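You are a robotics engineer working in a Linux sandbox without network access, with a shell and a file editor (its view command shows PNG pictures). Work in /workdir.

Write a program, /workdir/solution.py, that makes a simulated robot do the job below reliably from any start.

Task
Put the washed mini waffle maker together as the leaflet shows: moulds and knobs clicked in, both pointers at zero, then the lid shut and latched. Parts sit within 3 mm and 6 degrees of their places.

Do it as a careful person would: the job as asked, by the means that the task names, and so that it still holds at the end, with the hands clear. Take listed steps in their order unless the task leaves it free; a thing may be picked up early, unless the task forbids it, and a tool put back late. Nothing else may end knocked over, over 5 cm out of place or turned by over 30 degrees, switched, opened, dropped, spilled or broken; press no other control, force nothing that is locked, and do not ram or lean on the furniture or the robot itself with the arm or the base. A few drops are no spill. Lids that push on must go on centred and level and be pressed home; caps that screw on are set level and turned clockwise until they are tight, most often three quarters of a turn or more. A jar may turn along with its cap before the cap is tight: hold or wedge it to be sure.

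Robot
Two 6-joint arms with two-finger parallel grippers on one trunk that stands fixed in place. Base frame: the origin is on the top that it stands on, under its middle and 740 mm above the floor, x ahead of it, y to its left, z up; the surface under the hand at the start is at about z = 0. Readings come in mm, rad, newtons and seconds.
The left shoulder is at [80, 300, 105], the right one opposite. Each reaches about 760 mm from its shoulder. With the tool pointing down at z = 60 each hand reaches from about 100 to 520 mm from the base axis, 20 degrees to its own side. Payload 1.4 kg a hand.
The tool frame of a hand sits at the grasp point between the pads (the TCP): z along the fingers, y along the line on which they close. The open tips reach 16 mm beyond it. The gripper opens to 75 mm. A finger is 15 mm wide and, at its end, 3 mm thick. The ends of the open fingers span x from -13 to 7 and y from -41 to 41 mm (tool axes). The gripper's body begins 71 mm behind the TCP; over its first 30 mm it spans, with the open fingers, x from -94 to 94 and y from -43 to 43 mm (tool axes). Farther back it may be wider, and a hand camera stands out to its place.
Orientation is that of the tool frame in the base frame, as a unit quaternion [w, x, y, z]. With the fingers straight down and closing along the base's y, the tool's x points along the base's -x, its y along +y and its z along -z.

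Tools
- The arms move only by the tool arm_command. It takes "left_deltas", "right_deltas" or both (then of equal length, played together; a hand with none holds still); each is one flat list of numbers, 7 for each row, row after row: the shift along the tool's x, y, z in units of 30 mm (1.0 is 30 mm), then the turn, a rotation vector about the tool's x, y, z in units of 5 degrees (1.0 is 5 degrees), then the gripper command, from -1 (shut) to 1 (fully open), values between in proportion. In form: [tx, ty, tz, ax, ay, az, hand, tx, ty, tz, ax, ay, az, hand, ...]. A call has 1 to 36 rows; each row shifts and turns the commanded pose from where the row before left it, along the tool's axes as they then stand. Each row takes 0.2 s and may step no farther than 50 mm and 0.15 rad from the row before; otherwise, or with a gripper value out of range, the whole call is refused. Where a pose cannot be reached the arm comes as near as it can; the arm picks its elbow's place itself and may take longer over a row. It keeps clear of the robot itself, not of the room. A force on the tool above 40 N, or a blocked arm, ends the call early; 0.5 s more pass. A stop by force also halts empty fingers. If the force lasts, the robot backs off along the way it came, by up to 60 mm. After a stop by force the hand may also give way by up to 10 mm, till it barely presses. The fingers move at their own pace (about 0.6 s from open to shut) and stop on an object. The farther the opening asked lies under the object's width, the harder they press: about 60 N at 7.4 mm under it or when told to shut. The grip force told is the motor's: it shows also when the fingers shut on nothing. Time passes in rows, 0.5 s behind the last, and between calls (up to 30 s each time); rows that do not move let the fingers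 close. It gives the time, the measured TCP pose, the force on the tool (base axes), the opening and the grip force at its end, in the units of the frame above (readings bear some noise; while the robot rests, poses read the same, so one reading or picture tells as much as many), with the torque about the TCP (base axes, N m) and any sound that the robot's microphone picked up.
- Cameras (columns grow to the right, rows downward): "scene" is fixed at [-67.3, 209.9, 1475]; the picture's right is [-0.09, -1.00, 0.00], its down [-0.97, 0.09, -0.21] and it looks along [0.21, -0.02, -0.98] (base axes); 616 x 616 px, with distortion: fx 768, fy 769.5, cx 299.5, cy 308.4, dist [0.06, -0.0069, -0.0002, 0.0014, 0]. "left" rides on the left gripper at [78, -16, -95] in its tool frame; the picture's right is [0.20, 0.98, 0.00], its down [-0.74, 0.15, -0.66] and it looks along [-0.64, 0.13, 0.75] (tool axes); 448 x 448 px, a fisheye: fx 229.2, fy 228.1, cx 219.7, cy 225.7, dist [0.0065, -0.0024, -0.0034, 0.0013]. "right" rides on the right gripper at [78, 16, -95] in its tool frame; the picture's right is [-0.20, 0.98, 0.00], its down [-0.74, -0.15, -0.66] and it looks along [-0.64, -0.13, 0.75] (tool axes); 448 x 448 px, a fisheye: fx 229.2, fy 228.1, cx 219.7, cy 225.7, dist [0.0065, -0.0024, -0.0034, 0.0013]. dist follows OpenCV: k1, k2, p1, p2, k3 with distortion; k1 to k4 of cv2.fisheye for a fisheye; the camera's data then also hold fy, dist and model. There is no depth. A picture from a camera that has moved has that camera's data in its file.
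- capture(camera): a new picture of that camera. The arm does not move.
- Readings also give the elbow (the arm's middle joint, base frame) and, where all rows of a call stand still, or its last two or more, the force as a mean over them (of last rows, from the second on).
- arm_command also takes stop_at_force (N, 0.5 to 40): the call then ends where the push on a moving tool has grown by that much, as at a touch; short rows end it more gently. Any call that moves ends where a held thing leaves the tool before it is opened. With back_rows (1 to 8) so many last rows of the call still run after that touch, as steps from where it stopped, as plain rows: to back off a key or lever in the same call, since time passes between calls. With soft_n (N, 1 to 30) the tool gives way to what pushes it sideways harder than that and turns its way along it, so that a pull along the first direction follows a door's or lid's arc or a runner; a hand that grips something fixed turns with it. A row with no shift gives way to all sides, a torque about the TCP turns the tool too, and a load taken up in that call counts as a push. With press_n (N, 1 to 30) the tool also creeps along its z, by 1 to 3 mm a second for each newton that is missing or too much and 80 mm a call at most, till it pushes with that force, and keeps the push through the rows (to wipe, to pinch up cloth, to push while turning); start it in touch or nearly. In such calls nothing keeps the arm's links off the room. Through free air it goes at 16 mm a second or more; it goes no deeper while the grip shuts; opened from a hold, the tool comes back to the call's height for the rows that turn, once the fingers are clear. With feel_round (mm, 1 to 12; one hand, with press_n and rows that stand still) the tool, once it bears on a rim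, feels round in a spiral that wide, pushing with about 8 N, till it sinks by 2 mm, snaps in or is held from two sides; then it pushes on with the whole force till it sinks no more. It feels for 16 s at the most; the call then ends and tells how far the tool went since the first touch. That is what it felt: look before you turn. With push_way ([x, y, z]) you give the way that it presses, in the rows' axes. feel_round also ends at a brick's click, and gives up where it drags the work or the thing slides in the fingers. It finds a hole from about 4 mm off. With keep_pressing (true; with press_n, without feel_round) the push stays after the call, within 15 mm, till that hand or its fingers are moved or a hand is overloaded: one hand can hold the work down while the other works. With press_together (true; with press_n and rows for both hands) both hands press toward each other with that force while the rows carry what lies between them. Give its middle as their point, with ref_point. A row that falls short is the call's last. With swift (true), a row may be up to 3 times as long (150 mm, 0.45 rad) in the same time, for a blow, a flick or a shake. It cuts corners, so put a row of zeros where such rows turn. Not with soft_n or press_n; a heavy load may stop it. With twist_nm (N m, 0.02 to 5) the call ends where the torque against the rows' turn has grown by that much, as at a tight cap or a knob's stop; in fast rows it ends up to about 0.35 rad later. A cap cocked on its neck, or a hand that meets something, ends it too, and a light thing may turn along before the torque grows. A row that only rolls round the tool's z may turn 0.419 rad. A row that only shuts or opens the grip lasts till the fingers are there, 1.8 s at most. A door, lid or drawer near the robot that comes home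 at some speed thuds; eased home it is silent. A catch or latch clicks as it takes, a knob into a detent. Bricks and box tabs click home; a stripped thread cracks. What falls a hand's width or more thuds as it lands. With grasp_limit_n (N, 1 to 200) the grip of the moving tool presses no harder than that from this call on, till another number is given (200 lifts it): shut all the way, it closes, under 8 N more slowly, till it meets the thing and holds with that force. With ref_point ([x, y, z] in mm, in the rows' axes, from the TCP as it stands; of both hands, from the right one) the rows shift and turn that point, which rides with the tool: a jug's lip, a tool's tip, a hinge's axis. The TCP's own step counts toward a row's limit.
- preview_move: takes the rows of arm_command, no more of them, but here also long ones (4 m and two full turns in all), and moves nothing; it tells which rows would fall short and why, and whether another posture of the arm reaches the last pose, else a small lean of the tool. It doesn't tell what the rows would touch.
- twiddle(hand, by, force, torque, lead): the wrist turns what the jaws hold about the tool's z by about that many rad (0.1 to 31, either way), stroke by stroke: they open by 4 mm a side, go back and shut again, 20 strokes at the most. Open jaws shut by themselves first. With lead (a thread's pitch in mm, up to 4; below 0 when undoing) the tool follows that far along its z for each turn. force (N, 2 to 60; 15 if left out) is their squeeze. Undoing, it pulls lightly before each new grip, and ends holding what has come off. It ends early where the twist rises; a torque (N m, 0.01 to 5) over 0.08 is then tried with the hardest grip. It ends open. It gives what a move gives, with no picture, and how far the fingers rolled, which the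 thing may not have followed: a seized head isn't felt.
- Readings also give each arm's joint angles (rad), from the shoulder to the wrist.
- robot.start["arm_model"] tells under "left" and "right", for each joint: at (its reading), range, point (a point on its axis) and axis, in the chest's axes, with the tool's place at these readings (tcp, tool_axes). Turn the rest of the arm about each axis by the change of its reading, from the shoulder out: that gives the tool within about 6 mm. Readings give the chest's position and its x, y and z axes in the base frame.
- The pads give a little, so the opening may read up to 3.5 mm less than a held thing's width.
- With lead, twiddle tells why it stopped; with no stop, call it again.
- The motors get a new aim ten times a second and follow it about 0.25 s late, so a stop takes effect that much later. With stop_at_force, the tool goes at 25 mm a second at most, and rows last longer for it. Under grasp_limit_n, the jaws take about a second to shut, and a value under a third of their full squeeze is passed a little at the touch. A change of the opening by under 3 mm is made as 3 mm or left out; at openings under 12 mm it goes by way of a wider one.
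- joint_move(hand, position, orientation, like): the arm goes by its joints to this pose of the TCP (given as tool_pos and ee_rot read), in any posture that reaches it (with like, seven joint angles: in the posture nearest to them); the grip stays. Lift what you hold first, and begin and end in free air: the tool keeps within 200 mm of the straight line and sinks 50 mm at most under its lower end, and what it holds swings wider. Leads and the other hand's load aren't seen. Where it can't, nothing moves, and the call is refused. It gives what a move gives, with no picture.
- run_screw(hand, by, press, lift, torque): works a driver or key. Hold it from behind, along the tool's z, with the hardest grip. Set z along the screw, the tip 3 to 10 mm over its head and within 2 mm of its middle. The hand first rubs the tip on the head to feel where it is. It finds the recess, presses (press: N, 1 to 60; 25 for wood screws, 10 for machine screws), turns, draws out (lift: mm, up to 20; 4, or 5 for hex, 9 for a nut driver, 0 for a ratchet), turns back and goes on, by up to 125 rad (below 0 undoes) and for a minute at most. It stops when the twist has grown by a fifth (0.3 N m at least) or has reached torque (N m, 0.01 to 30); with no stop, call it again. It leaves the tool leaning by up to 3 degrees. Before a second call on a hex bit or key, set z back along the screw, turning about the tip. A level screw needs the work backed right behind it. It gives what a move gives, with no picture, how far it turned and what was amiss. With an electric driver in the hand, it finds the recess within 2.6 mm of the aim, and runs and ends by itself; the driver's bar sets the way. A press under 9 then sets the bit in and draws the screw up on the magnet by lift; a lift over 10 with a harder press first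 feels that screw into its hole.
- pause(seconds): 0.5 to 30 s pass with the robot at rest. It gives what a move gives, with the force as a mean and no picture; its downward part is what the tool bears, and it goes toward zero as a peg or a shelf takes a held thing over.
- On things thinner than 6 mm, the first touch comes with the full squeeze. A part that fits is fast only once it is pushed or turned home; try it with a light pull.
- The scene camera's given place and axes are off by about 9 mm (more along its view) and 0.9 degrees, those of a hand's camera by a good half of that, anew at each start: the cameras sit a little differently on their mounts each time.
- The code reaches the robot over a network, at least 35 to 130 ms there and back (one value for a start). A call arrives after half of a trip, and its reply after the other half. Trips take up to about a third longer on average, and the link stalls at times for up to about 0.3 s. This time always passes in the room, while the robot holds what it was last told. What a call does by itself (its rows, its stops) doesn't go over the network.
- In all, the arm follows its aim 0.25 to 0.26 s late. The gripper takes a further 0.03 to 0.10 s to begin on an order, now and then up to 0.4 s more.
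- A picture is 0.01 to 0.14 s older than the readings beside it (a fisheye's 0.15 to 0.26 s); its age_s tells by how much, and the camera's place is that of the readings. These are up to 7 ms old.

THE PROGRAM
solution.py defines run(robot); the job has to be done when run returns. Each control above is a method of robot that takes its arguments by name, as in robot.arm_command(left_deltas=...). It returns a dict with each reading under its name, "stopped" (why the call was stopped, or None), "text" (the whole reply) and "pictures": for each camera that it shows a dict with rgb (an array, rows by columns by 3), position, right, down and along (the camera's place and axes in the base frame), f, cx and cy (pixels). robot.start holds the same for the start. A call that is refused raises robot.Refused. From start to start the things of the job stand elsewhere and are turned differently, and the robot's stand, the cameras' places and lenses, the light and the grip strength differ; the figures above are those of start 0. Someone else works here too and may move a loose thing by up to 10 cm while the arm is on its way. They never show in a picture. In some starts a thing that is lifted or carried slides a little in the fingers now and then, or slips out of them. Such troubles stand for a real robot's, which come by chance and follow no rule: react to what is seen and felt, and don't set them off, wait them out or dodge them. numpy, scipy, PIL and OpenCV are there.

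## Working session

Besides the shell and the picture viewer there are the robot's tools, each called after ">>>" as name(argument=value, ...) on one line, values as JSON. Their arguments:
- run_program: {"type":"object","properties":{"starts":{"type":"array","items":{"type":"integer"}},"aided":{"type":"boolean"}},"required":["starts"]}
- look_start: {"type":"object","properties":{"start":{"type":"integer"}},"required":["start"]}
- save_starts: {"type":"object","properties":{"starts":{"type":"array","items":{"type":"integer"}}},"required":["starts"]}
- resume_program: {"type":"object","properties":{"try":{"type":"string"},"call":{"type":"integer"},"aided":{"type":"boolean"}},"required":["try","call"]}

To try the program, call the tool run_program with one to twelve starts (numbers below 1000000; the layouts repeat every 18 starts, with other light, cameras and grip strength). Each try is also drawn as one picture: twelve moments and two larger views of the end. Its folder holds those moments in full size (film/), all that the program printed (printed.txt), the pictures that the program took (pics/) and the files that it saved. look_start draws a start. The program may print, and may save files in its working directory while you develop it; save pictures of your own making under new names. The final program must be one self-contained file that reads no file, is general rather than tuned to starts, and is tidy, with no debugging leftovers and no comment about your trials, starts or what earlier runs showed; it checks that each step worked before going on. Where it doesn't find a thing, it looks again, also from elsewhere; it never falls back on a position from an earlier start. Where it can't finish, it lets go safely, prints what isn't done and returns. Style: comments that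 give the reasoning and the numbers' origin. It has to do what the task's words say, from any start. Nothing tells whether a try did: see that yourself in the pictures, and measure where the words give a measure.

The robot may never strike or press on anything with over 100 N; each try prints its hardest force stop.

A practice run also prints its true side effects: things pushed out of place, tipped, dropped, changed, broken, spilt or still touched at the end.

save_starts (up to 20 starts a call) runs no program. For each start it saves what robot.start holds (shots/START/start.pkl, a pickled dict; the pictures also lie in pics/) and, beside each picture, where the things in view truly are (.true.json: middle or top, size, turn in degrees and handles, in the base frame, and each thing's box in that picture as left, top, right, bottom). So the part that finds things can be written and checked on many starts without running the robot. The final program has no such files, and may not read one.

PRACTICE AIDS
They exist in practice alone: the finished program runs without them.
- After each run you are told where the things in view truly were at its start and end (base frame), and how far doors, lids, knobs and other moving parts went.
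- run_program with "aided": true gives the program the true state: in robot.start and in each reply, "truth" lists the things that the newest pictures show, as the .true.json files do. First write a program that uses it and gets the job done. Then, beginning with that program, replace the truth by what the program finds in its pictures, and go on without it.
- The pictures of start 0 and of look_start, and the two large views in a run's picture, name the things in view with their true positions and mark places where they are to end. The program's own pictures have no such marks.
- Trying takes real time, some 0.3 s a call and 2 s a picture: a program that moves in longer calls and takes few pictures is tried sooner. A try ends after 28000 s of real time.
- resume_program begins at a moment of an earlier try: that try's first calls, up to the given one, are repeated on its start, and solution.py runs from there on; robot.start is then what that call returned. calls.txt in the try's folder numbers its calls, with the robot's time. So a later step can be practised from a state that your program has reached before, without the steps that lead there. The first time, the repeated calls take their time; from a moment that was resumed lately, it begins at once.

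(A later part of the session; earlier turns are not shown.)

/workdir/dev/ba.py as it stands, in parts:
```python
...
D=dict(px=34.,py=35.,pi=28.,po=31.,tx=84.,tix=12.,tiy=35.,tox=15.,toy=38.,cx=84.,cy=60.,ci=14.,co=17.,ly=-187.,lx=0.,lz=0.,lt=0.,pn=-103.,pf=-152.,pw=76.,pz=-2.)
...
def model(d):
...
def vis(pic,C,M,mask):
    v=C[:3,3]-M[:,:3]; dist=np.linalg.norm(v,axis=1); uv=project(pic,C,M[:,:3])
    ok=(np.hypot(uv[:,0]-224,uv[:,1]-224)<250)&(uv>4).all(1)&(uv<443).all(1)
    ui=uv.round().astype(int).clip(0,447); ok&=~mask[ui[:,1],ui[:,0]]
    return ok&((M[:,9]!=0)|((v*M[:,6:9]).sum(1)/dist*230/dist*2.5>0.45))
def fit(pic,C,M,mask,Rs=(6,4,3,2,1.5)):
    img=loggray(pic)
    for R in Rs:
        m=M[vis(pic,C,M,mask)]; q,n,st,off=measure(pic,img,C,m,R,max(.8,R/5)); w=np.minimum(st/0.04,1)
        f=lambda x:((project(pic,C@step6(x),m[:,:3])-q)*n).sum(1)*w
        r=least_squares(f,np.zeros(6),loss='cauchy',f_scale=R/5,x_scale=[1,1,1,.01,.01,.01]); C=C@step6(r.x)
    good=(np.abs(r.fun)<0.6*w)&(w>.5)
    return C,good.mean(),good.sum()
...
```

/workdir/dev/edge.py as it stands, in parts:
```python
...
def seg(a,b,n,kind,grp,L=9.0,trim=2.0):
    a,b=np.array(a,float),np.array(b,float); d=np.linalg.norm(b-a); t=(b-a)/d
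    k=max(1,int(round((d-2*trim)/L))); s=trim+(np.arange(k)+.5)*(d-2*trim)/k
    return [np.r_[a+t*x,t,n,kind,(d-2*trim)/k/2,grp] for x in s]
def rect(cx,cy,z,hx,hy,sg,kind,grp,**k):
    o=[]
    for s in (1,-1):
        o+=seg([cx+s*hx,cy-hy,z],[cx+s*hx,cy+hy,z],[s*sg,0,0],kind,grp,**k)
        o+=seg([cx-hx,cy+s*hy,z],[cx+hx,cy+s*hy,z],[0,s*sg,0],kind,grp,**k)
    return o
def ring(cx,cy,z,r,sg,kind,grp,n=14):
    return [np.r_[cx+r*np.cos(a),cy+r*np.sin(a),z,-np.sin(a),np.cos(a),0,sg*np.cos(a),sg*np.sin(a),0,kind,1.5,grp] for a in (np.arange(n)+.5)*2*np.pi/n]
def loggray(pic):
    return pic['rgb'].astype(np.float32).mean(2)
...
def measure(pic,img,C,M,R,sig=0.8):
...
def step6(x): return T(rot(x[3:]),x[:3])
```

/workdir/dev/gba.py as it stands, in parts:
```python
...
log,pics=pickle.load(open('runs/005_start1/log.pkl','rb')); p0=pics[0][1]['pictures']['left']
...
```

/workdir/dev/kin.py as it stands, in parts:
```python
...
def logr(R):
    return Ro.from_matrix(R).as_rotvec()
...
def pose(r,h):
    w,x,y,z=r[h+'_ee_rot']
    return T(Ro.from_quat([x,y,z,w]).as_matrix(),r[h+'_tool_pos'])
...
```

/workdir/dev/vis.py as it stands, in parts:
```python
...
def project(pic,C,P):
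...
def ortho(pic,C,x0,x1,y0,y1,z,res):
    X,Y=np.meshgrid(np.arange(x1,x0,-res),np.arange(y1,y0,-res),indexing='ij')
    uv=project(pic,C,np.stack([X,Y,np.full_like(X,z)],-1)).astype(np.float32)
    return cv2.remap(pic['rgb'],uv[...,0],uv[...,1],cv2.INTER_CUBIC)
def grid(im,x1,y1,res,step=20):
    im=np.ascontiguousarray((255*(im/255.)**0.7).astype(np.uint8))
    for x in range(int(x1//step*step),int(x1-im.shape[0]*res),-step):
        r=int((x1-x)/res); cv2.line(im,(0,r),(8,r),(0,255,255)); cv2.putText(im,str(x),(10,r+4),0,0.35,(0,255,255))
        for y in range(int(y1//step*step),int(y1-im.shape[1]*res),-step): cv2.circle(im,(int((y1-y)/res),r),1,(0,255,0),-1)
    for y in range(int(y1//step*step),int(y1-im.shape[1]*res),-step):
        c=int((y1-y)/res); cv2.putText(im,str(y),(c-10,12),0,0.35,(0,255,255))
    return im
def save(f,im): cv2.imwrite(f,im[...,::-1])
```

```bash
cd /workdir; cat > dev/aba.py <<'E'
import sys,glob; sys.path.insert(0,'dev')
from ba import *
import gba
D.update(px=35,py=35,pi=27.35,po=30.05,tx=84,tix=11.35,tiy=34.45,tox=14,toy=37.05,cx=84,cy=57.8,ci=13.4,co=15.9,ly=-183.3,lx=.5,lz=-.8,lt=0)
E,Xs=pickle.load(open('dev/g1.pkl','rb')); M=model(D)
def fmask(p,X,w):
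    m=np.zeros((448,448),np.uint8)
    for s in (1,-1):
        P=np.array([[7,0,17],[7,3,17],[-3,0,17],[-3,3,17],[7,27,-60],[-55,27,-60],[-55,0,-40],[7,0,-70],[7,27,-72]],float); P[:,1]=s*(P[:,1]+w/2)
        cv2.fillConvexPoly(m,cv2.convexHull(project(p,X,P).astype(np.int32)),1)
    m[330:]=1
    return cv2.dilate(m,np.ones((7,7)))>0
if __name__=='__main__':
  out={}; rng=np.random.default_rng(0)
  for f in sorted(glob.glob('runs/006_start*/log.pkl')):
    L=pickle.load(open(f,'rb')); s=int(f.split('start')[1].split('/')[0]); K=Kin(L['start'],'left'); X=Xs[(s,'left')]
    mk=[t for t in L['start']['truth'] if 'maker' in t['name']][0]
    W=T(rz(mk['yaw']+90),[mk['centre'][0],mk['centre'][1],0])@T(p=[25,-3,0]); o=[]; corr=np.eye(4)
    for tag,h,qc,r,p in L['log']:
        if h!='left': continue
        q=K.ik(pose(r,h),qc); C0=inv(W)@K.fk(q)@corr@X; mask=fmask(p,X,r['left_gripper_width']); best=None
        if vis(p,C0,M,mask).sum()<70: continue
        for k in range(60):
            C,fr,n=fit(p,T(rz(rng.normal()*2),rng.normal(size=3)*[6,6,3])@C0@T(rot(rng.normal(size=3)*.02)),M,mask,(10,6,3,2))
            if best is None or n>best[2]: best=(C,fr,n)
            if fr>0.75: break
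        print(s,tag,k,round(best[1],2),best[2],end=' | ',flush=True)
        if best[1]>.62:
            o.append((q,qc,best[0],p,mask,r))
            if len(o)==1: corr=inv(K.fk(q))@W@best[0]@inv(X)
    out[s]=(K,X,W,o); print()
  pickle.dump(out,open('dev/a1.pkl','wb'))
E
time python3 dev/aba.py
cat > dev/aba2.py <<'E'
import sys; sys.path.insert(0,'dev')
from ba import *
out=pickle.load(open('dev/a1.pkl','rb'))
def grav(K,q):
    M,Jm,P=K.fk(q,True); A=Jm[3:].T
    pts=[((P[1]+P[2])/2,1.2,1),((P[2]+P[3])/2,1.0,2),(P[4],.5,3),((M@[-40,0,-110,1])[:3],.9,5)]
    return np.array([sum(A[i]@np.cross(c-P[i],[0,0,-9.81e-3*m]) for c,m,j in pts if j>=i) for i in range(6)])
for mode in range(5):
  al=[]
  for s,(K,X,W,o) in out.items():
    G=np.array([grav(K,a[0]) for a in o])
    def res(x):
        e=[]
        for (q,qc,C,*_),g in zip(o,G):
            dq=x[:6]/100
            if mode in(1,3,4): dq=dq+x[10:16]/100*np.clip((qc-q)/.004,-1,1)
            if mode in(2,3,4): dq=dq+x[16:22]/100*g/[1,5,3,.5,.3,.3]
            if mode==4: dq=dq+x[22:28]/100*np.clip(g/.05,-1,1)
            E=inv(W@T(rz(x[6]),x[7:10])@C@inv(X))@K.fk(q+dq)
            e.append(np.r_[E[:3,3],np.degrees(logr(E[:3,:3]))*3])
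        return np.r_[np.ravel(e),x[:6]/3,x[6]/1,x[7:9]/5,x[9]/10,x[10:]/1.]
    r=least_squares(res,np.zeros(28)); Ee=r.fun[:6*len(o)].reshape(-1,6)/[1,1,1,3,3,3]; al.append(Ee)
    if mode in(0,4): print(s,len(o),r.x[:10],*([r.x[10:16],r.x[16:22],r.x[22:]] if mode else []))
  print('mode',mode,np.vstack(al).std(0))
E
python3 dev/aba2.py
```

```text
0 maker 1 0.92 193 | 0 maker 1 0.9 160 | 0 maker 0 0.96 160 | 0 maker 1 0.96 198 | 0 maker 7 0.91 87 | 0 maker 1 0.93 194 | 0 maker 44 0.85 176 | 0 maker 5 0.85 128 | 0 maker 1 0.94 194 | 0 table 0 0.96 166 | 0 table 2 0.92 166 | 0 table 0 0.98 157 | 
2 maker 2 0.95 198 | 2 maker 0 0.94 174 | 2 maker 0 0.97 144 | 2 maker 0 0.95 188 | 2 maker 2 0.76 78 | 2 maker 3 0.93 143 | 2 maker 19 0.86 169 | 2 maker 6 0.95 146 | 2 maker 0 0.96 196 | 2 table 0 0.98 165 | 2 table 0 0.95 211 | 2 table 0 1.0 74 | 2 table 0 0.95 178 | 
3 maker 18 0.82 163 | 3 maker 0 0.87 143 | 3 maker 1 0.94 151 | 3 maker 0 0.91 176 | 3 maker 59 0.69 60 | 3 maker 1 0.92 181 | 3 maker 8 0.78 154 | 3 maker 18 0.79 125 | 3 maker 2 0.8 160 | 3 table 0 0.92 157 | 3 table 4 0.89 156 | 3 table 0 0.96 149 | 
5 maker 1 0.94 195 | 5 maker 0 0.9 171 | 5 maker 0 0.97 143 | 5 maker 1 0.91 182 | 5 maker 21 0.88 89 | 5 maker 0 0.96 153 | 5 maker 0 0.8 161 | 5 maker 0 0.84 138 | 5 maker 0 0.93 186 | 5 table 2 0.91 145 | 5 table 4 0.95 206 | 5 table 1 1.0 75 | 5 table 4 1.0 76 | 5 table 2 0.95 181 | 
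6 maker 0 0.82 163 | 6 maker 0 0.86 142 | 6 maker 2 0.92 145 | 6 maker 0 0.83 161 | 6 maker 59 0.67 68 | 6 maker 0 0.97 168 | 6 maker 59 0.57 111 | 6 maker 59 0.33 45 | 6 maker 0 0.88 183 | 6 table 0 0.96 176 | 6 table 3 0.93 168 | 6 table 2 0.89 159 | 
9 maker 40 0.91 191 | 9 maker 0 0.91 169 | 9 maker 0 0.97 148 | 9 maker 1 0.95 188 | 9 maker 0 0.89 84 | 9 maker 0 0.93 179 | 9 maker 3 0.87 177 | 9 maker 4 0.87 138 | 9 maker 1 0.93 191 | 9 table 0 0.97 182 | 9 table 0 0.94 183 | 9 table 0 0.93 150 | 
0 12 [ 1.33 -0.99  0.97  3.28 -3.13 -0.24 -1.   -5.91  1.46 11.65]
2 13 [ 2.63 -1.67  1.7  -0.83 -0.1  -3.61 -0.78 -1.24  5.31  9.7 ]
3 12 [ 1.6  -0.88  1.28  3.84 -1.88  1.37 -1.09 -6.17  1.83 11.26]
5 14 [ 2.48 -1.27  1.    1.48  1.39  3.53 -0.78 -4.97  4.   11.35]
6 10 [  3.66  -0.59   2.7    2.92   2.09 -11.2   -1.84  -6.73   6.84   5.89]
9 12 [ 0.84 -1.21  0.38  2.35 -1.76  3.51 -1.28 -3.01  4.46 13.02]
mode 0 [1.32 1.05 1.09 0.45 0.23 0.28]
mode 1 [0.8  0.71 1.   0.41 0.2  0.15]
mode 2 [1.25 0.92 1.   0.42 0.21 0.28]
mode 3 [0.81 0.69 0.91 0.4  0.2  0.14]
0 12 [ 1.31 -1.16  0.61  2.64 -3.07 -0.05 -0.93 -5.2   1.61 11.15] [-0.4  -0.25 -0.28 -0.2  -0.11 -0.22] [-0.    0.32  0.19  0.2  -0.03 -0.  ] [ 0.   -0.13  0.07  0.29 -0.21 -0.  ]
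2 13 [ 2.52 -2.01  1.66 -1.52 -0.03 -3.54 -0.77 -0.64  5.29  8.12] [-0.41  0.1  -0.05 -0.1  -0.54 -0.41] [ 0.    0.66  0.18  0.31 -0.08  0.  ] [-0.   -0.22  0.18 -0.17 -0.6   0.01]
3 12 [ 1.46 -0.74  0.9   2.75 -1.82  1.4  -1.07 -5.27  2.23  9.8 ] [-0.36 -0.11 -0.14 -0.2  -0.17 -0.22] [ 0.    0.16  0.31  0.36 -0.05  0.  ] [-0.   -0.08  0.1   0.31 -0.24  0.01]
5 14 [ 2.39 -1.83  1.4   0.26  1.52  3.53 -0.79 -4.14  4.19  8.82] [-0.34 -0.18 -0.11 -0.12 -0.24 -0.26] [-0.    0.8   0.11  0.35  0.02  0.01] [-0.   -0.2   0.16  0.03 -0.64  0.04]
6 10 [  3.58   0.06   1.97   2.44   1.94 -11.05  -1.78  -6.06   6.91   5.32] [-0.41 -0.15 -0.36 -0.21 -0.5  -0.29] [-0.   -0.4   0.36 -0.14  0.04 -0.  ] [-0.    0.01  0.22  0.27  0.25 -0.  ]
9 12 [ 0.81 -1.15  0.5   1.37 -1.71  3.62 -1.24 -2.19  4.75 11.55] [-0.3  -0.11 -0.16 -0.16 -0.25 -0.36] [ 0.    0.24  0.06  0.38 -0.05 -0.  ] [-0.   -0.13  0.06  0.15 -0.3  -0.01]
mode 4 [0.82 0.72 0.92 0.38 0.2  0.14]
real	0m25.643s
user	0m23.951s
sys	0m0.375s
```

```bash
cd /workdir; cat > dev/aba3.py <<'E'
import sys; sys.path.insert(0,'dev')
from ba import *
out=pickle.load(open('dev/a1.pkl','rb'))
def grav(K,q):
    M,Jm,P=K.fk(q,True); A=Jm[3:].T
    pts=[((P[1]+P[2])/2,1.2,1),((P[2]+P[3])/2,1.0,2),(P[4],.5,3),((M@[-40,0,-110,1])[:3],.9,5)]
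    return np.array([sum(A[i]@np.cross(c-P[i],[0,0,-9.81e-3*m]) for c,m,j in pts if j>=i) for i in range(6)])
# linear model: residual twist (world, at TCP) = sum of columns
def twist(R,p,at): # columns for a rigid motion of frame (R,p)
    return np.vstack([np.hstack([R,np.cross(R.T,at-p).T]),np.hstack([np.zeros((3,3)),R])])
rowsA=[]
for s,(K,X,W,o) in out.items():
    W=W@T(p=[-4,3,10])
    off=np.zeros(6)
    for it in range(2):
        rr=[]
        for q,qc,C,*_ in o:
            F,Jm,P=K.fk(q+off,True); Mt=W@C@inv(X); e=np.r_[Mt[:3,3]-F[:3,3],logr(Mt[:3,:3]@F[:3,:3].T)]
            rr.append((e+Jm@off,Jm,F,q,qc,grav(K,q),P))
        if it==0: off[5]=np.linalg.lstsq(np.vstack([r[1][3:] for r in rr]),np.concatenate([r[0][3:] for r in rr]),rcond=None)[0][5]
    rowsA+=[(s,W)+r for r in rr]
Wt=np.array([1,1,1,170,170,170])
def solve(per,com):
    cols={};ent=[]
    for s,W,e,Jm,F,q,qc,g,P in rowsA:
        tw=twist(W[:3,:3],W[:3,3],F[:3,3]); d=F[:3,3]-W[:3,3]-[0,0,30]
        B=dict(off=Jm*.03,W=-tw[:,[0,1,5]]*[5,5,.01],z=-tw[:,[2]]*10,tilt=-tw[:,3:5]*.02,mount=twist(F[:3,:3],F[:3,3],F[:3,3])*[2,2,2,.02,.02,.02],
          scale=-np.r_[(F@[78,-16,-95,1])[:3]-W[:3,3]-[0,0,30],0,0,0][:,None]*.01,back=Jm*np.clip((qc-q)/.004,-1,1)*.005,comp=Jm*g/[1,5,3,.5,.3,.3]*.01,gs=Jm*np.clip(g/.05,-1,1)*.01,
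          gain=Jm*(q-[0,.4,1.4,1.2,1.55,0])*.02,base=twist(np.eye(3),np.array([60,300,60.]),F[:3,3])[:,3:5]*.02,
          sag=np.r_[np.cross(np.cross((F@[-40,0,-110,1])[:3]-P[3],[0,0,-1])/100,F[:3,3]-P[3]),np.cross((F@[-40,0,-110,1])[:3]-P[3],[0,0,-1])/100][:,None]*.03)
        en=[]
        for k in per+com:
            key=(k,s if k in per else -1)
            if key not in cols: cols[key]=slice(sum(v.stop-v.start for v in cols.values()),sum(v.stop-v.start for v in cols.values())+B[k].shape[1])
            en.append((cols[key],B[k]))
        ent.append((e,en))
    n=max(v.stop for v in cols.values()); A=np.zeros((len(ent),6,n)); b=np.array([e for e,_ in ent])*Wt
    for i,(e,en) in enumerate(ent):
        for sl,B in en: A[i][:,sl]=B*Wt[:,None]
    A=A.reshape(-1,n)/.5; b=b.ravel()/.5; w=np.ones(len(b))
    for it in range(5):
        H=A.T@(A*w[:,None])+np.eye(n); x=np.linalg.solve(H,A.T@(w*b)); r=b-A@x; w=1/(1+(r/3)**2)
    lev=(A@np.linalg.inv(H)*A).sum(1)*w; loo=(r/(1-lev)).reshape(-1,6)*.5
    print(per[2:],com,np.median(np.abs(loo),0)*1.48/[1,1,1,3,3,3]); return x,cols
solve(['off','W'],['z'])
solve(['off','W'],['z','back'])
for extra in ('tilt','mount','scale','comp','gs','gain','base','sag'):
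    x,c=solve(['off','W'],['z','back',extra]); print('    ',x[c[(extra,-1)]])
for extra in ('tilt','mount','comp','gs','gain','base'):
    x,c=solve(['off','W',extra],['z','back'])
x,c=solve(['off','W'],['z','back','mount','scale','tilt','comp','gs'])
for k,v in c.items(): print(k,x[v])
E
python3 dev/aba3.py
```

```text
[] ['z'] [1.33 1.27 0.7  0.44 0.42 0.31]
[] ['z', 'back'] [0.72 0.77 0.69 0.39 0.22 0.18]
[] ['z', 'back', 'tilt'] [0.68 0.77 0.73 0.23 0.2  0.16]
     [-0.17  0.92]
[] ['z', 'back', 'mount'] [0.59 0.76 0.69 0.45 0.24 0.19]
     [ 0.25  0.08 -0.68  0.02 -0.03  0.4 ]
[] ['z', 'back', 'scale'] [0.7  0.79 0.71 0.39 0.22 0.18]
     [0.04]
[] ['z', 'back', 'comp'] [0.68 0.8  0.63 0.38 0.17 0.19]
     [ 0.    0.52  0.44  0.27 -1.48  0.05]
[] ['z', 'back', 'gs'] [0.74 0.79 0.71 0.35 0.24 0.19]
     [ 0.   -0.37  0.15  1.17 -0.35  0.3 ]
[] ['z', 'back', 'gain'] [0.53 0.82 0.62 0.43 0.2  0.16]
     [-0.02 -0.01 -0.62 -0.51 -0.03 -0.06]
[] ['z', 'back', 'base'] [0.7  0.75 0.77 0.23 0.18 0.16]
     [ 0.2  -0.95]
[] ['z', 'back', 'sag'] [0.67 0.79 0.61 0.42 0.2  0.18]
     [0.21]
['tilt'] ['z', 'back'] [0.68 0.72 0.72 0.19 0.17 0.17]
['mount'] ['z', 'back'] [0.7  0.83 0.7  0.5  0.22 0.19]
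['comp'] ['z', 'back'] [0.73 0.8  0.55 0.41 0.2  0.18]
['gs'] ['z', 'back'] [0.68 0.76 0.69 0.36 0.22 0.18]
['gain'] ['z', 'back'] [0.63 0.94 0.68 0.44 0.21 0.19]
['base'] ['z', 'back'] [0.7  0.81 0.75 0.21 0.17 0.18]
[] ['z', 'back', 'mount', 'scale', 'tilt', 'comp', 'gs'] [0.59 0.68 0.69 0.22 0.14 0.17]
('off', 0) [ 0.18  0.21 -0.19  0.68 -0.86  0.29]
('W', 0) [-0.81  0.6  -0.7 ]
('z', -1) [-0.87]
('back', -1) [-0.6  -0.32 -0.08 -0.29 -0.57 -0.59]
('mount', -1) [0.91 0.05 0.82 0.02 0.06 0.38]
('scale', -1) [0.83]
('tilt', -1) [-0.15  0.93]
('comp', -1) [0.   0.25 0.77 0.35 0.05 0.01]
('gs', -1) [ 0.    0.47 -0.46  0.83 -0.16  0.04]
('off', 2) [ 0.41  0.05 -0.12 -0.56 -0.16 -1.08]
('W', 2) [ 0.59  1.16 -0.57]
('off', 3) [ 0.23  0.32 -0.24  0.94 -0.44  0.82]
('W', 3) [-0.78  0.76 -0.79]
('off', 5) [ 0.43  0.2  -0.2   0.01  0.41  1.36]
('W', 5) [-0.17  0.94 -0.51]
('off', 6) [ 0.67  0.36 -0.36  1.27  0.82 -3.52]
('W', 6) [-1.29  2.08 -1.69]
('off', 9) [-0.06  0.28 -0.29  0.14 -0.44  1.53]
('W', 9) [-0.08  1.37 -0.95]
```

```bash
cd /workdir; cat > dev/t7.py <<'E'
import sys,glob; sys.path.insert(0,'dev')
from ba import *
from aba import fmask
out=pickle.load(open('dev/a1.pkl','rb')); tiles={k:[] for k in('mould','cup','trough','knob')}
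for s,(K,X,W,o) in out.items():
    L=pickle.load(open(f'runs/006_start{s}/log.pkl','rb'))
    def res(x):
        e=[]
        for (q,qc,C,*_) in o:
            E=inv(W@T(rz(x[6])@ry(1),x[7:10])@C@inv(X))@K.fk(q+x[:6]/100); e.append(np.r_[E[:3,3],np.degrees(logr(E[:3,:3]))*3])
        return np.r_[np.ravel(e),x[:6]/3,x[6]/1,x[7:9]/2,x[9]/1]
    x=least_squares(res,np.zeros(10)).x
    for tag,h,qc,r,p in L['log']:
        if h!='left': continue
        C=K.fk(K.ik(pose(r,h),qc)+x[:6]/100)@X; mask=fmask(p,X,r['left_gripper_width'])
        for t in L['start']['truth']:
            k=t['name'].split()[-1]
            if k not in tiles: continue
            c=np.array(t['centre']); uv=project(p,C,c); d=np.linalg.norm(C[:3,3]-c)
            if np.hypot(*(uv-224))>185 or mask[int(uv[1])-15:int(uv[1])+15,int(uv[0])-15:int(uv[0])+15].any() or (C[2,3]/d<.72): continue
            Wp=T(rz(t['yaw']),[c[0],c[1],0]); im=ortho(p,inv(Wp)@C,-45,45,-45,45,t['size'][2],.4)
            tiles[k].append((d,(255*(im/255.)**.7).astype(np.uint8)))
rows_=[]
for k,v in tiles.items():
    v.sort(key=lambda a:a[0]); v=[a[1] for a in v][:8]; print(k,len(v)); v+=[v[0]*0]*(8-len(v)); rows_.append(np.hstack(v))
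save('v/a.png',np.vstack(rows_))
E
python3 dev/t7.py
```

```text
mould 8
cup 8
trough 8
knob 8
```

View /workdir/v/a.png

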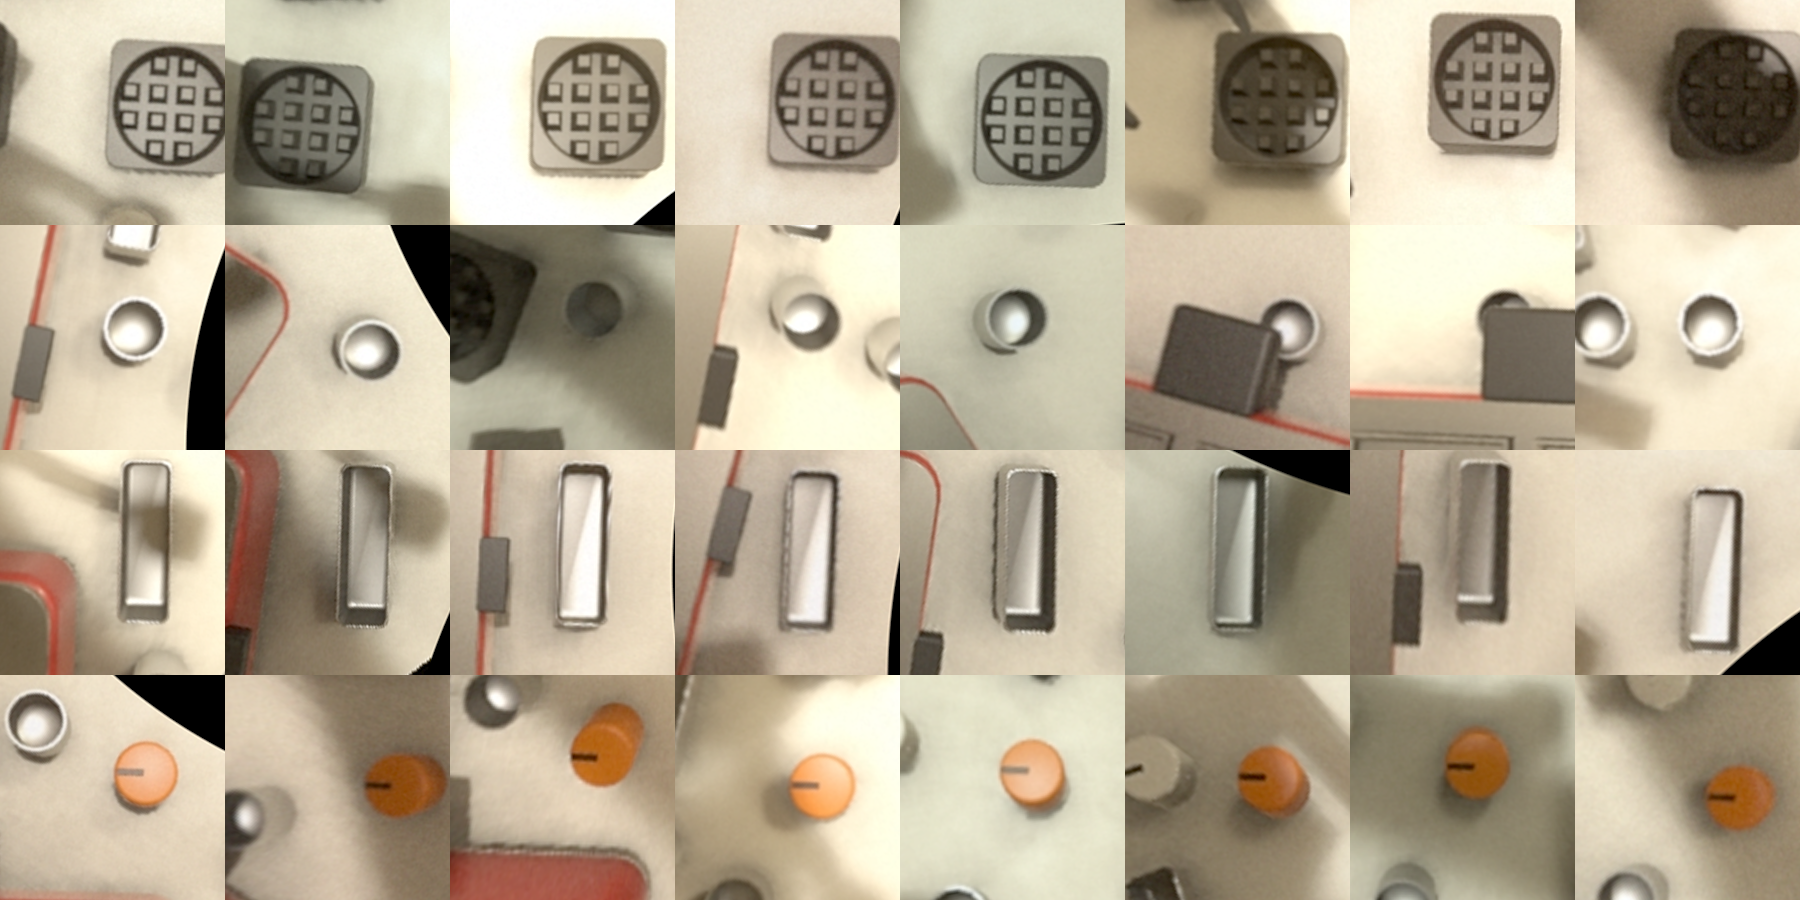

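```bash
cd /workdir; cat > dev/aba4.py <<'E'
import sys,glob; sys.path.insert(0,'dev')
from ba import *
from aba import fmask
out=pickle.load(open('dev/a1.pkl','rb'))
def mouldmarks(cam,W):
    c=(inv(W)@np.r_[cam,1])[:3]; o=[]
    for m in rect(0,0,14,27,27,1,1,0,trim=6,L=8.4):
        m=m.copy()
        if (c-m[:3])@m[6:9]>0: m[2]=0; m[11]=1
        o.append(m)
    for m in ring(0,0,14,24.2,1,1,2,20):
        v=c-m[:3]
        if v@m[6:9]/np.linalg.norm(v)<-.15: o.append(m)
    o=np.array(o); o[:,:3]=o[:,:3]@W[:3,:3].T+W[:3,3]; o[:,3:6]=o[:,3:6]@W[:3,:3].T; o[:,6:9]=o[:,6:9]@W[:3,:3].T
    return o
data=[]
for s,(K,X,W,o) in out.items():
    L=pickle.load(open(f'runs/006_start{s}/log.pkl','rb'))
    def res(x):
        e=[]
        for (q,qc,C,*_) in o:
            E=inv(W@T(rz(x[6])@ry(1),x[7:10])@C@inv(X))@K.fk(q+x[:6]/100); e.append(np.r_[E[:3,3],np.degrees(logr(E[:3,:3]))*3])
        return np.r_[np.ravel(e),x[:6]/3,x[6]/1,x[7:9]/2,x[9]/1]
    x=least_squares(res,np.zeros(10)).x; tb=[]
    Ws=[T(rz(t['yaw']),[*t['centre'][:2],0]) for t in L['start']['truth'] if 'mould' in t['name']]
    rng=np.random.default_rng(0)
    for tag,h,qc,r,p in L['log']:
        if h!='left' or tag!='table': continue
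        q=K.ik(pose(r,h),qc); C0=K.fk(q+x[:6]/100)@X; mask=fmask(p,X,r['left_gripper_width'])
        M=np.vstack([mouldmarks(C0[:3,3],w) for w in Ws if np.linalg.norm(w[:3,3]-C0[:3,3])<380] or [np.zeros((0,12))])
        if len(M)==0 or vis(p,C0,M,mask).sum()<70: continue
        best=max((fit(p,T(p=rng.normal(size=3)*[6,6,2]+[12,0,0])@C0,M,mask,(10,6,3,2,2)) for k in range(12)),key=lambda a:a[2])
        print(s,round(best[1],2),best[2],best[0][:3,3]-C0[:3,3],np.degrees(logr(best[0][:3,:3]@C0[:3,:3].T)))
        if best[1]>.55: tb.append((q,qc,best[0]))
    data.append((s,K,X,W,[a[:3] for a in o],tb))
pickle.dump(data,open('dev/a2.pkl','wb'))
E
python3 dev/aba4.py
cat > dev/aba5.py <<'E'
import sys,glob; sys.path.insert(0,'dev')
from ba import *
data=pickle.load(open('dev/a2.pkl','rb'))
def res(x,full=False):
    c=x[:24]; e=[]; pr=[c[3:5]/3,c[5:7]/3,c[7:13]/1,c[13:19]/2,c[19:]/2]
    for j,(s,K,X,W,o,tb) in enumerate(data):
        y=x[24+9*j:][:9]; Wm=W@T(rz(y[6]),[y[7],y[8],0])@T(rx(c[3])@ry(c[4]),c[:3]); B=T(p=[60,300,0])@T(rx(c[5])@ry(c[6]))@T(p=[-60,-300,0])
        for lst,Ww,wt in((o,Wm,1),(tb,np.eye(4),.5)):
            for q,qc,C in lst:
                E=inv(Ww@C@inv(X))@B@K.fk(q+y[:6]/100+c[7:13]/100*np.clip((qc-q)/.004,-1,1))@step6(c[13:19]*[1,1,1,.005,.005,.005]); e.append(np.r_[E[:3,3],np.degrees(logr(E[:3,:3]))*3]*wt)
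        pr+=[y[:6]/3,y[6:9]/.4]
    if full: return np.array(e)
    return np.r_[np.ravel(e)/.6,np.concatenate(pr)]
r=least_squares(res,np.zeros(24+9*len(data)),loss='soft_l1'); x=r.x
print('maker off',x[:3],'tilt',x[3:5],'base tilt',x[5:7],'back',x[7:13],'tool',x[13:19]); print(x[24:].reshape(-1,9)); print(np.median(np.abs(res(x,True)),0)*1.48)
E
python3 dev/aba5.py
```

```text
0 0.58 63 [10.16  5.62  4.7 ] [-0.02 -0.64  2.16]
0 0.58 83 [8.19 2.86 0.4 ] [-0.08 -1.74  2.37]
0 0.74 57 [ 8.68 11.05  4.5 ] [ 0.16 -1.36  1.84]
0 0.61 77 [14.83  7.14  1.48] [-0.42 -0.96  1.77]
0 0.66 74 [12.65  7.08  3.34] [ 0.01 -1.07  1.77]
2 0.7 61 [0.36 3.58 5.27] [ 0.17 -1.04  2.33]
2 0.76 76 [4.24 3.59 3.76] [-0.24 -1.23  2.03]
2 0.74 49 [2.82 5.86 7.37] [ 1.72 -0.98  2.39]
2 0.7 91 [8.76 2.27 2.46] [ 0.18 -0.87  1.85]
2 0.68 70 [7.21 6.39 4.91] [ 0.46 -0.7   1.83]
3 0.62 60 [11.99  6.68  5.28] [-0.3  -0.53  2.4 ]
3 0.54 76 [14.93  5.41  5.21] [-0.24 -0.77  2.13]
3 0.75 55 [11.3   8.84  6.53] [ 0.82 -1.04  2.03]
3 0.61 97 [16.58  2.93  1.62] [ 0.67 -1.28  2.15]
3 0.62 62 [11.68  4.37  4.07] [ 0.6  -2.2   2.71]
5 0.71 55 [13.05  6.05  4.3 ] [-0.46 -0.42  1.27]
5 0.68 54 [3.63 9.41 5.08] [ 0.38 -1.53  2.22]
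5 0.52 63 [12.6   4.33  2.43] [-0.12 -0.73  1.47]
5 0.63 64 [12.45  8.56  5.  ] [ 0.09 -0.34  1.43]
6 0.57 54 [14.3   3.25  4.25] [-0.7  -0.33  3.36]
6 0.56 83 [20.17  2.23  5.98] [-0.85 -0.21  3.09]
6 0.36 24 [34.58 19.39 11.06] [-0.82  4.48  0.02]
6 0.58 94 [25.26  3.62  5.5 ] [-1.01 -0.03  3.23]
6 0.62 70 [22.08  7.1   4.76] [-0.78 -0.27  3.26]
9 0.64 85 [5.31 6.67 5.52] [-0.28 -0.96  1.79]
9 0.65 98 [6.59 8.7  1.75] [-1.51 -1.18  1.48]
9 0.63 90 [8.43 5.6  2.73] [-0.78 -1.19  1.55]
9 0.54 60 [7.86 8.19 4.93] [-0.65 -1.01  1.5 ]
maker off [-9.62 13.76  8.35] tilt [0.05 0.43] base tilt [ 0.18 -0.46] back [-0.41 -0.16 -0.11 -0.26 -0.24 -0.28] tool [ 0.31 -0.14 -1.25  0.3  -0.05 -0.01]
[[ -1.61   1.96   0.15   2.38  -2.44  -0.33   0.62  -0.82  -0.1 ]
 [ -0.03   0.11   1.58  -0.97  -0.05  -3.92   0.44   6.04  -0.24]
 [ -1.27   2.29   0.02   3.18  -1.24   1.43   0.52  -0.46   0.03]
 [ -0.62   0.46   1.54   0.66   1.45   3.32   0.82   0.88  -0.08]
 [  1.18   2.24  -0.16   4.14   2.48 -11.02  -0.39  -0.51   1.98]
 [ -1.85   0.56   1.56   0.75  -1.32   3.42   0.21   0.26  -0.03]]
[0.87 0.76 0.66 0.7  0.59 0.52]
```

```bash
cd /workdir; cat > dev/t8.py <<'E'
import sys,glob; sys.path.insert(0,'dev')
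from ba import *
out=pickle.load(open('dev/a1.pkl','rb'))
K,X,W,o=out[2]
ims=[]
for i in (2,9):
    q,qc,C,p,mask,r=o[i]; ims.append(grid(ortho(p,C,-175,-60,-230,100,27.5,.36),-60,100,.36,10))
for i in (0,1):
    q,qc,C,p,mask,r=o[i]; ims.append(grid(ortho(p,C,-175,-60,-230,100,27.5,.36),-60,100,.36,10))
K,X,W,o=out[5]
for i in (3,4):
    q,qc,C,p,mask,r=o[i]; ims.append(grid(ortho(p,C,-70,45,-330,0,27.5,.36),45,0,.36,10))
save('v/a.png',np.vstack([np.hstack(ims[i:i+2]) for i in (0,2,4)]))
E
python3 dev/t8.py
```

```text
(no output)
```

View /workdir/v/a.png

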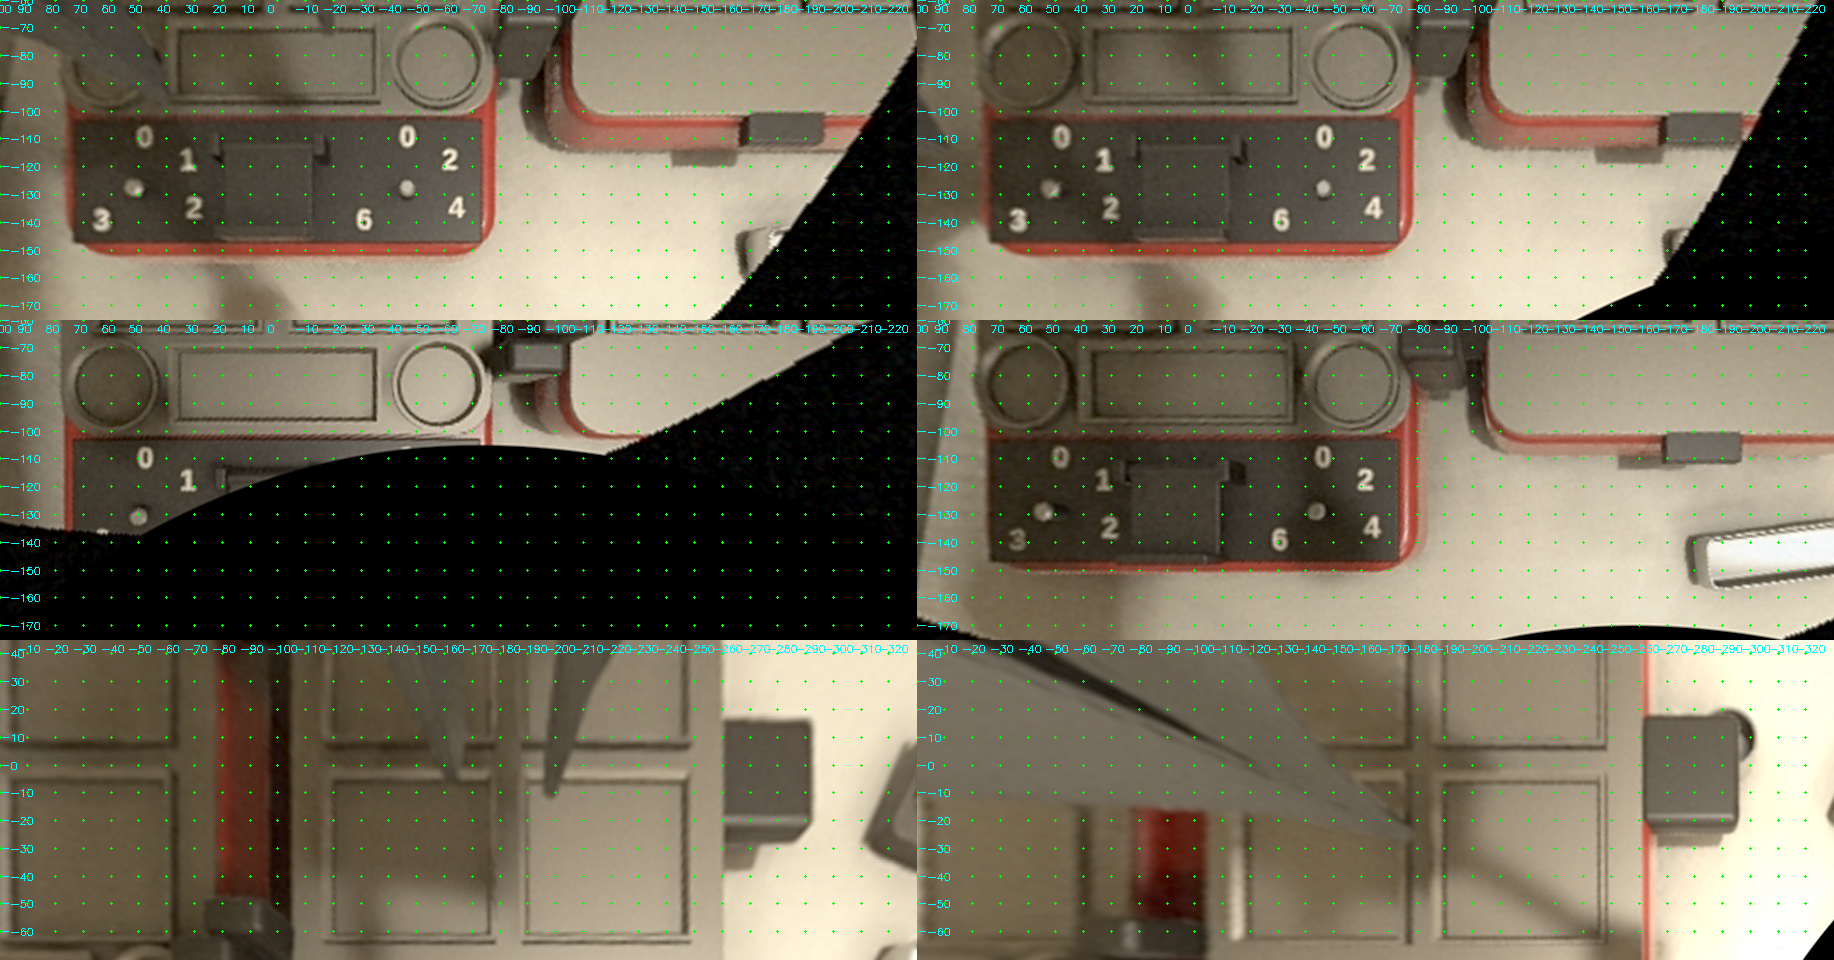

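```bash
cd /workdir; cat > dev/t9.py <<'E'
import sys,glob; sys.path.insert(0,'dev')
from ba import *
out=pickle.load(open('dev/a1.pkl','rb'))
views=[(s,a) for s in out for a in out[s][3]]
# bright blobs on the panel
pts=dict(h0=(-109.5,47),h1=(-118,31),h2=(-135,29.5),h3=(-139.5,63),t0=(-109,-47.5),t2=(-118,-63),t4=(-135,-65),t6=(-139,-31.5),sh=(-128,47.5),st=(-128,-47.5))
for k,(x,y) in pts.items():
    P=np.array([x,y,36 if k[0]=='s' else 27.5])
    for it in range(3):
        obs=[]
        for s,(q,qc,C,p,mask,r) in views:
            uv=project(p,C,P)
            if np.hypot(*(uv-224))>235 or (uv<12).any() or (uv>435).any() or mask[int(uv[1]),int(uv[0])]: continue
            h=6 if k[0]!='s' else 4.5
            im=ortho(p,C,P[0]-h,P[0]+h,P[1]-h,P[1]+h,P[2],.25).astype(float).mean(2); bg=np.percentile(im,30); 
            if im.max()<1.8*bg: continue
            w=np.clip(im-bg-.3*(im.max()-bg),0,None); i,j=np.indices(w.shape)
            obs.append((p,C,project(p,C,[P[0]+h-.25*(w*i).sum()/w.sum(),P[1]+h-.25*(w*j).sum()/w.sum(),P[2]])))
        r=least_squares(lambda P:np.concatenate([project(p,C,P)-u for p,C,u in obs]),P,loss='cauchy',f_scale=.5); P=r.x
    print(k,P,len(obs),np.median(np.abs(r.fun)))
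def fitline(name,mk,x0,R=3):
    x=np.array(x0,float)
    for it in range(4):
        obs=[]; M=np.array(mk(x))
        for s,(q,qc,C,p,mask,r) in views:
            v=vis(p,C,M,mask)
            if v.sum(): qq,n,st,off=measure(p,loggray(p),C,M[v],R); obs.append((p,C,v,qq,n,np.minimum(st/.08,1)))
        def f(x):
            P=np.array(mk(x))[:,:3]; return np.concatenate([((project(p,C,P[v])-qq)*n).sum(1)*w for p,C,v,qq,n,w in obs])
        r=least_squares(f,x,loss='cauchy',f_scale=.5); x=r.x
    print(name,x,np.median(np.abs(r.fun)),len(r.fun))
fitline('lid right edge',lambda x:seg([-80,x[0],x[1]],[-25,x[0],x[1]],[0,-1,0],1,0,L=20)+seg([25,x[0],x[1]],[80,x[0],x[1]],[0,-1,0],1,0,L=20),[-260,27])
fitline('handle top end',lambda x:seg([-12,x[0],x[1]],[12,x[0],x[1]],[0,-1,0],1,0,L=7),[-291,26])
fitline('handle far',lambda x:seg([x[0],-266,x[1]],[x[0],-289,x[1]],[1,0,0],1,0,L=7),[18,26])
fitline('panel near',lambda x:seg([x[0],-65,x[1]],[x[0],-25,x[1]],[-1,0,0],1,0,L=20)+seg([x[0],65,x[1]],[x[0],25,x[1]],[-1,0,0],1,0,L=20),[-147.5,27],2)
fitline('panel far',lambda x:seg([x[0],-65,x[1]],[x[0],65,x[1]],[1,0,0],1,0,L=20),[-103,27],2)
# moulds in the maker frame
def mouldmarks(cam,W,hw=27,rr=24.2):
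    c=(inv(W)@np.r_[cam,1])[:3]; o=[]
    for m in rect(0,0,14,hw,hw,1,1,0,trim=6,L=8.4):
        m=m.copy()
        if (c-m[:3])@m[6:9]>0: m[2]=0; m[11]=1
        o.append(m)
    o=np.array(o); o[:,:3]=o[:,:3]@W[:3,:3].T+W[:3,3]; o[:,3:6]=o[:,3:6]@W[:3,:3].T; o[:,6:9]=o[:,6:9]@W[:3,:3].T
    return o
for s in out:
    L=pickle.load(open(f'runs/006_start{s}/log.pkl','rb')); tr=L['start']['truth']; mk=tr[0]
    Wm=T(rz(mk['yaw']+90),[*mk['centre'][:2],0])@T(p=[23.5,11.5,0])
    for t in tr:
        if 'mould' not in t['name']: continue
        W0=inv(Wm)@T(rz(t['yaw']),[*t['centre'][:2],-5]); W=W0
        if np.linalg.norm(W[:2,3]-[-50,-200])>230: continue
        for R in (12,8,4,3,2):
            obs=[]
            for q,qc,C,p,mask,r in out[s][3]:
                M=mouldmarks(C[:3,3],W); v=vis(p,C,M,mask)
                if v.sum()>15 and np.linalg.norm(C[:3,3]-W[:3,3])<300: qq,n,st,off=measure(p,loggray(p),C,M[v],R,max(.8,R/6)); obs.append((p,C,M[v,:3],qq,n,np.minimum(st/.12,1)))
            if len(obs)<3: break
            def f(x):
                Dm=W@T(rz(x[3]),x[:3])@inv(W); return np.concatenate([((project(p,C,P@Dm[:3,:3].T+Dm[:3,3])-qq)*n).sum(1)*w for p,C,P,qq,n,w in obs])
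            r=least_squares(f,np.zeros(4),loss='cauchy',f_scale=R/4); W=W@T(rz(r.x[3]),r.x[:3])
        else: print(s,len(obs),W0[:2,3],'diff',W[:2,3]-W0[:2,3],'z',W[2,3].round(1),np.degrees(logr(W[:3,:3]@W0[:3,:3].T))[2].round(1),np.median(np.abs(r.fun)).round(2))
E
python3 dev/t9.py
```

```text
h0 [-109.59   47.15   29.04] 38 0.16425500013514238
h1 [-117.92   32.13   28.53] 32 0.17604084672120734
h2 [-134.94   29.79   28.55] 26 0.20063894786657954
h3 [-139.06   62.57   28.53] 20 0.20424251144299888
t0 [-109.46  -46.56   28.84] 51 0.1840646264523258
t2 [-117.73  -61.7    28.67] 52 0.1726626385526444
t4 [-134.71  -64.41   28.74] 51 0.21798772611165873
t6 [-139.08  -31.04   28.87] 42 0.17876809484391742
sh [-130.34   46.21   35.9 ] 25 0.24254226910500165
st [-129.68  -46.88   34.74] 50 0.27140403830235016
lid right edge [-260.49   27.35] 0.2382470154310593 249
handle top end [-296.34   22.2 ] 0.25652042602015845 110
handle far [20.65 23.83] 0.10310391546475949 143
panel near [-147.73   28.7 ] 0.303284116182533 148
panel far [-101.78   27.96] 0.2945451381179026 300
```

```bash
cd /workdir; python3 - <<'E'
s=open('dev/t9.py').read()
a=s.index('# bright blobs'); b=s.index('# moulds in the maker frame')
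s=s[:a]+s[b:]
s=s.replace('>230: continue','>330: continue').replace('<300:','<400:').replace('len(obs)<3','len(obs)<2').replace('v.sum()>15','v.sum()>12')
open('dev/t10.py','w').write(s)
E
python3 dev/t10.py
```

```text
0 5 [  21.93 -338.11] diff [0.12 5.25] z -9.9 -0.6 0.25
2 2 [-197.07 -404.18] diff [-1.68  7.83] z -8.1 -1.4 0.24
2 3 [  -9.93 -328.53] diff [ 2.63 -3.42] z -16.3 0.9 0.43
5 2 [-167.1  -439.57] diff [-1.38  6.02] z -9.1 -0.4 0.34
5 3 [   6.28 -379.56] diff [4.52 0.27] z -14.3 0.4 0.36
6 4 [  14.83 -335.36] diff [2.81 1.81] z -12.9 0.2 0.27
6 2 [ 103.01 -396.32] diff [ 4.99 -0.68] z -15.3 -0.5 0.2
9 4 [  22.59 -357.1 ] diff [3.87 3.89] z -10.3 0.7 0.48
```

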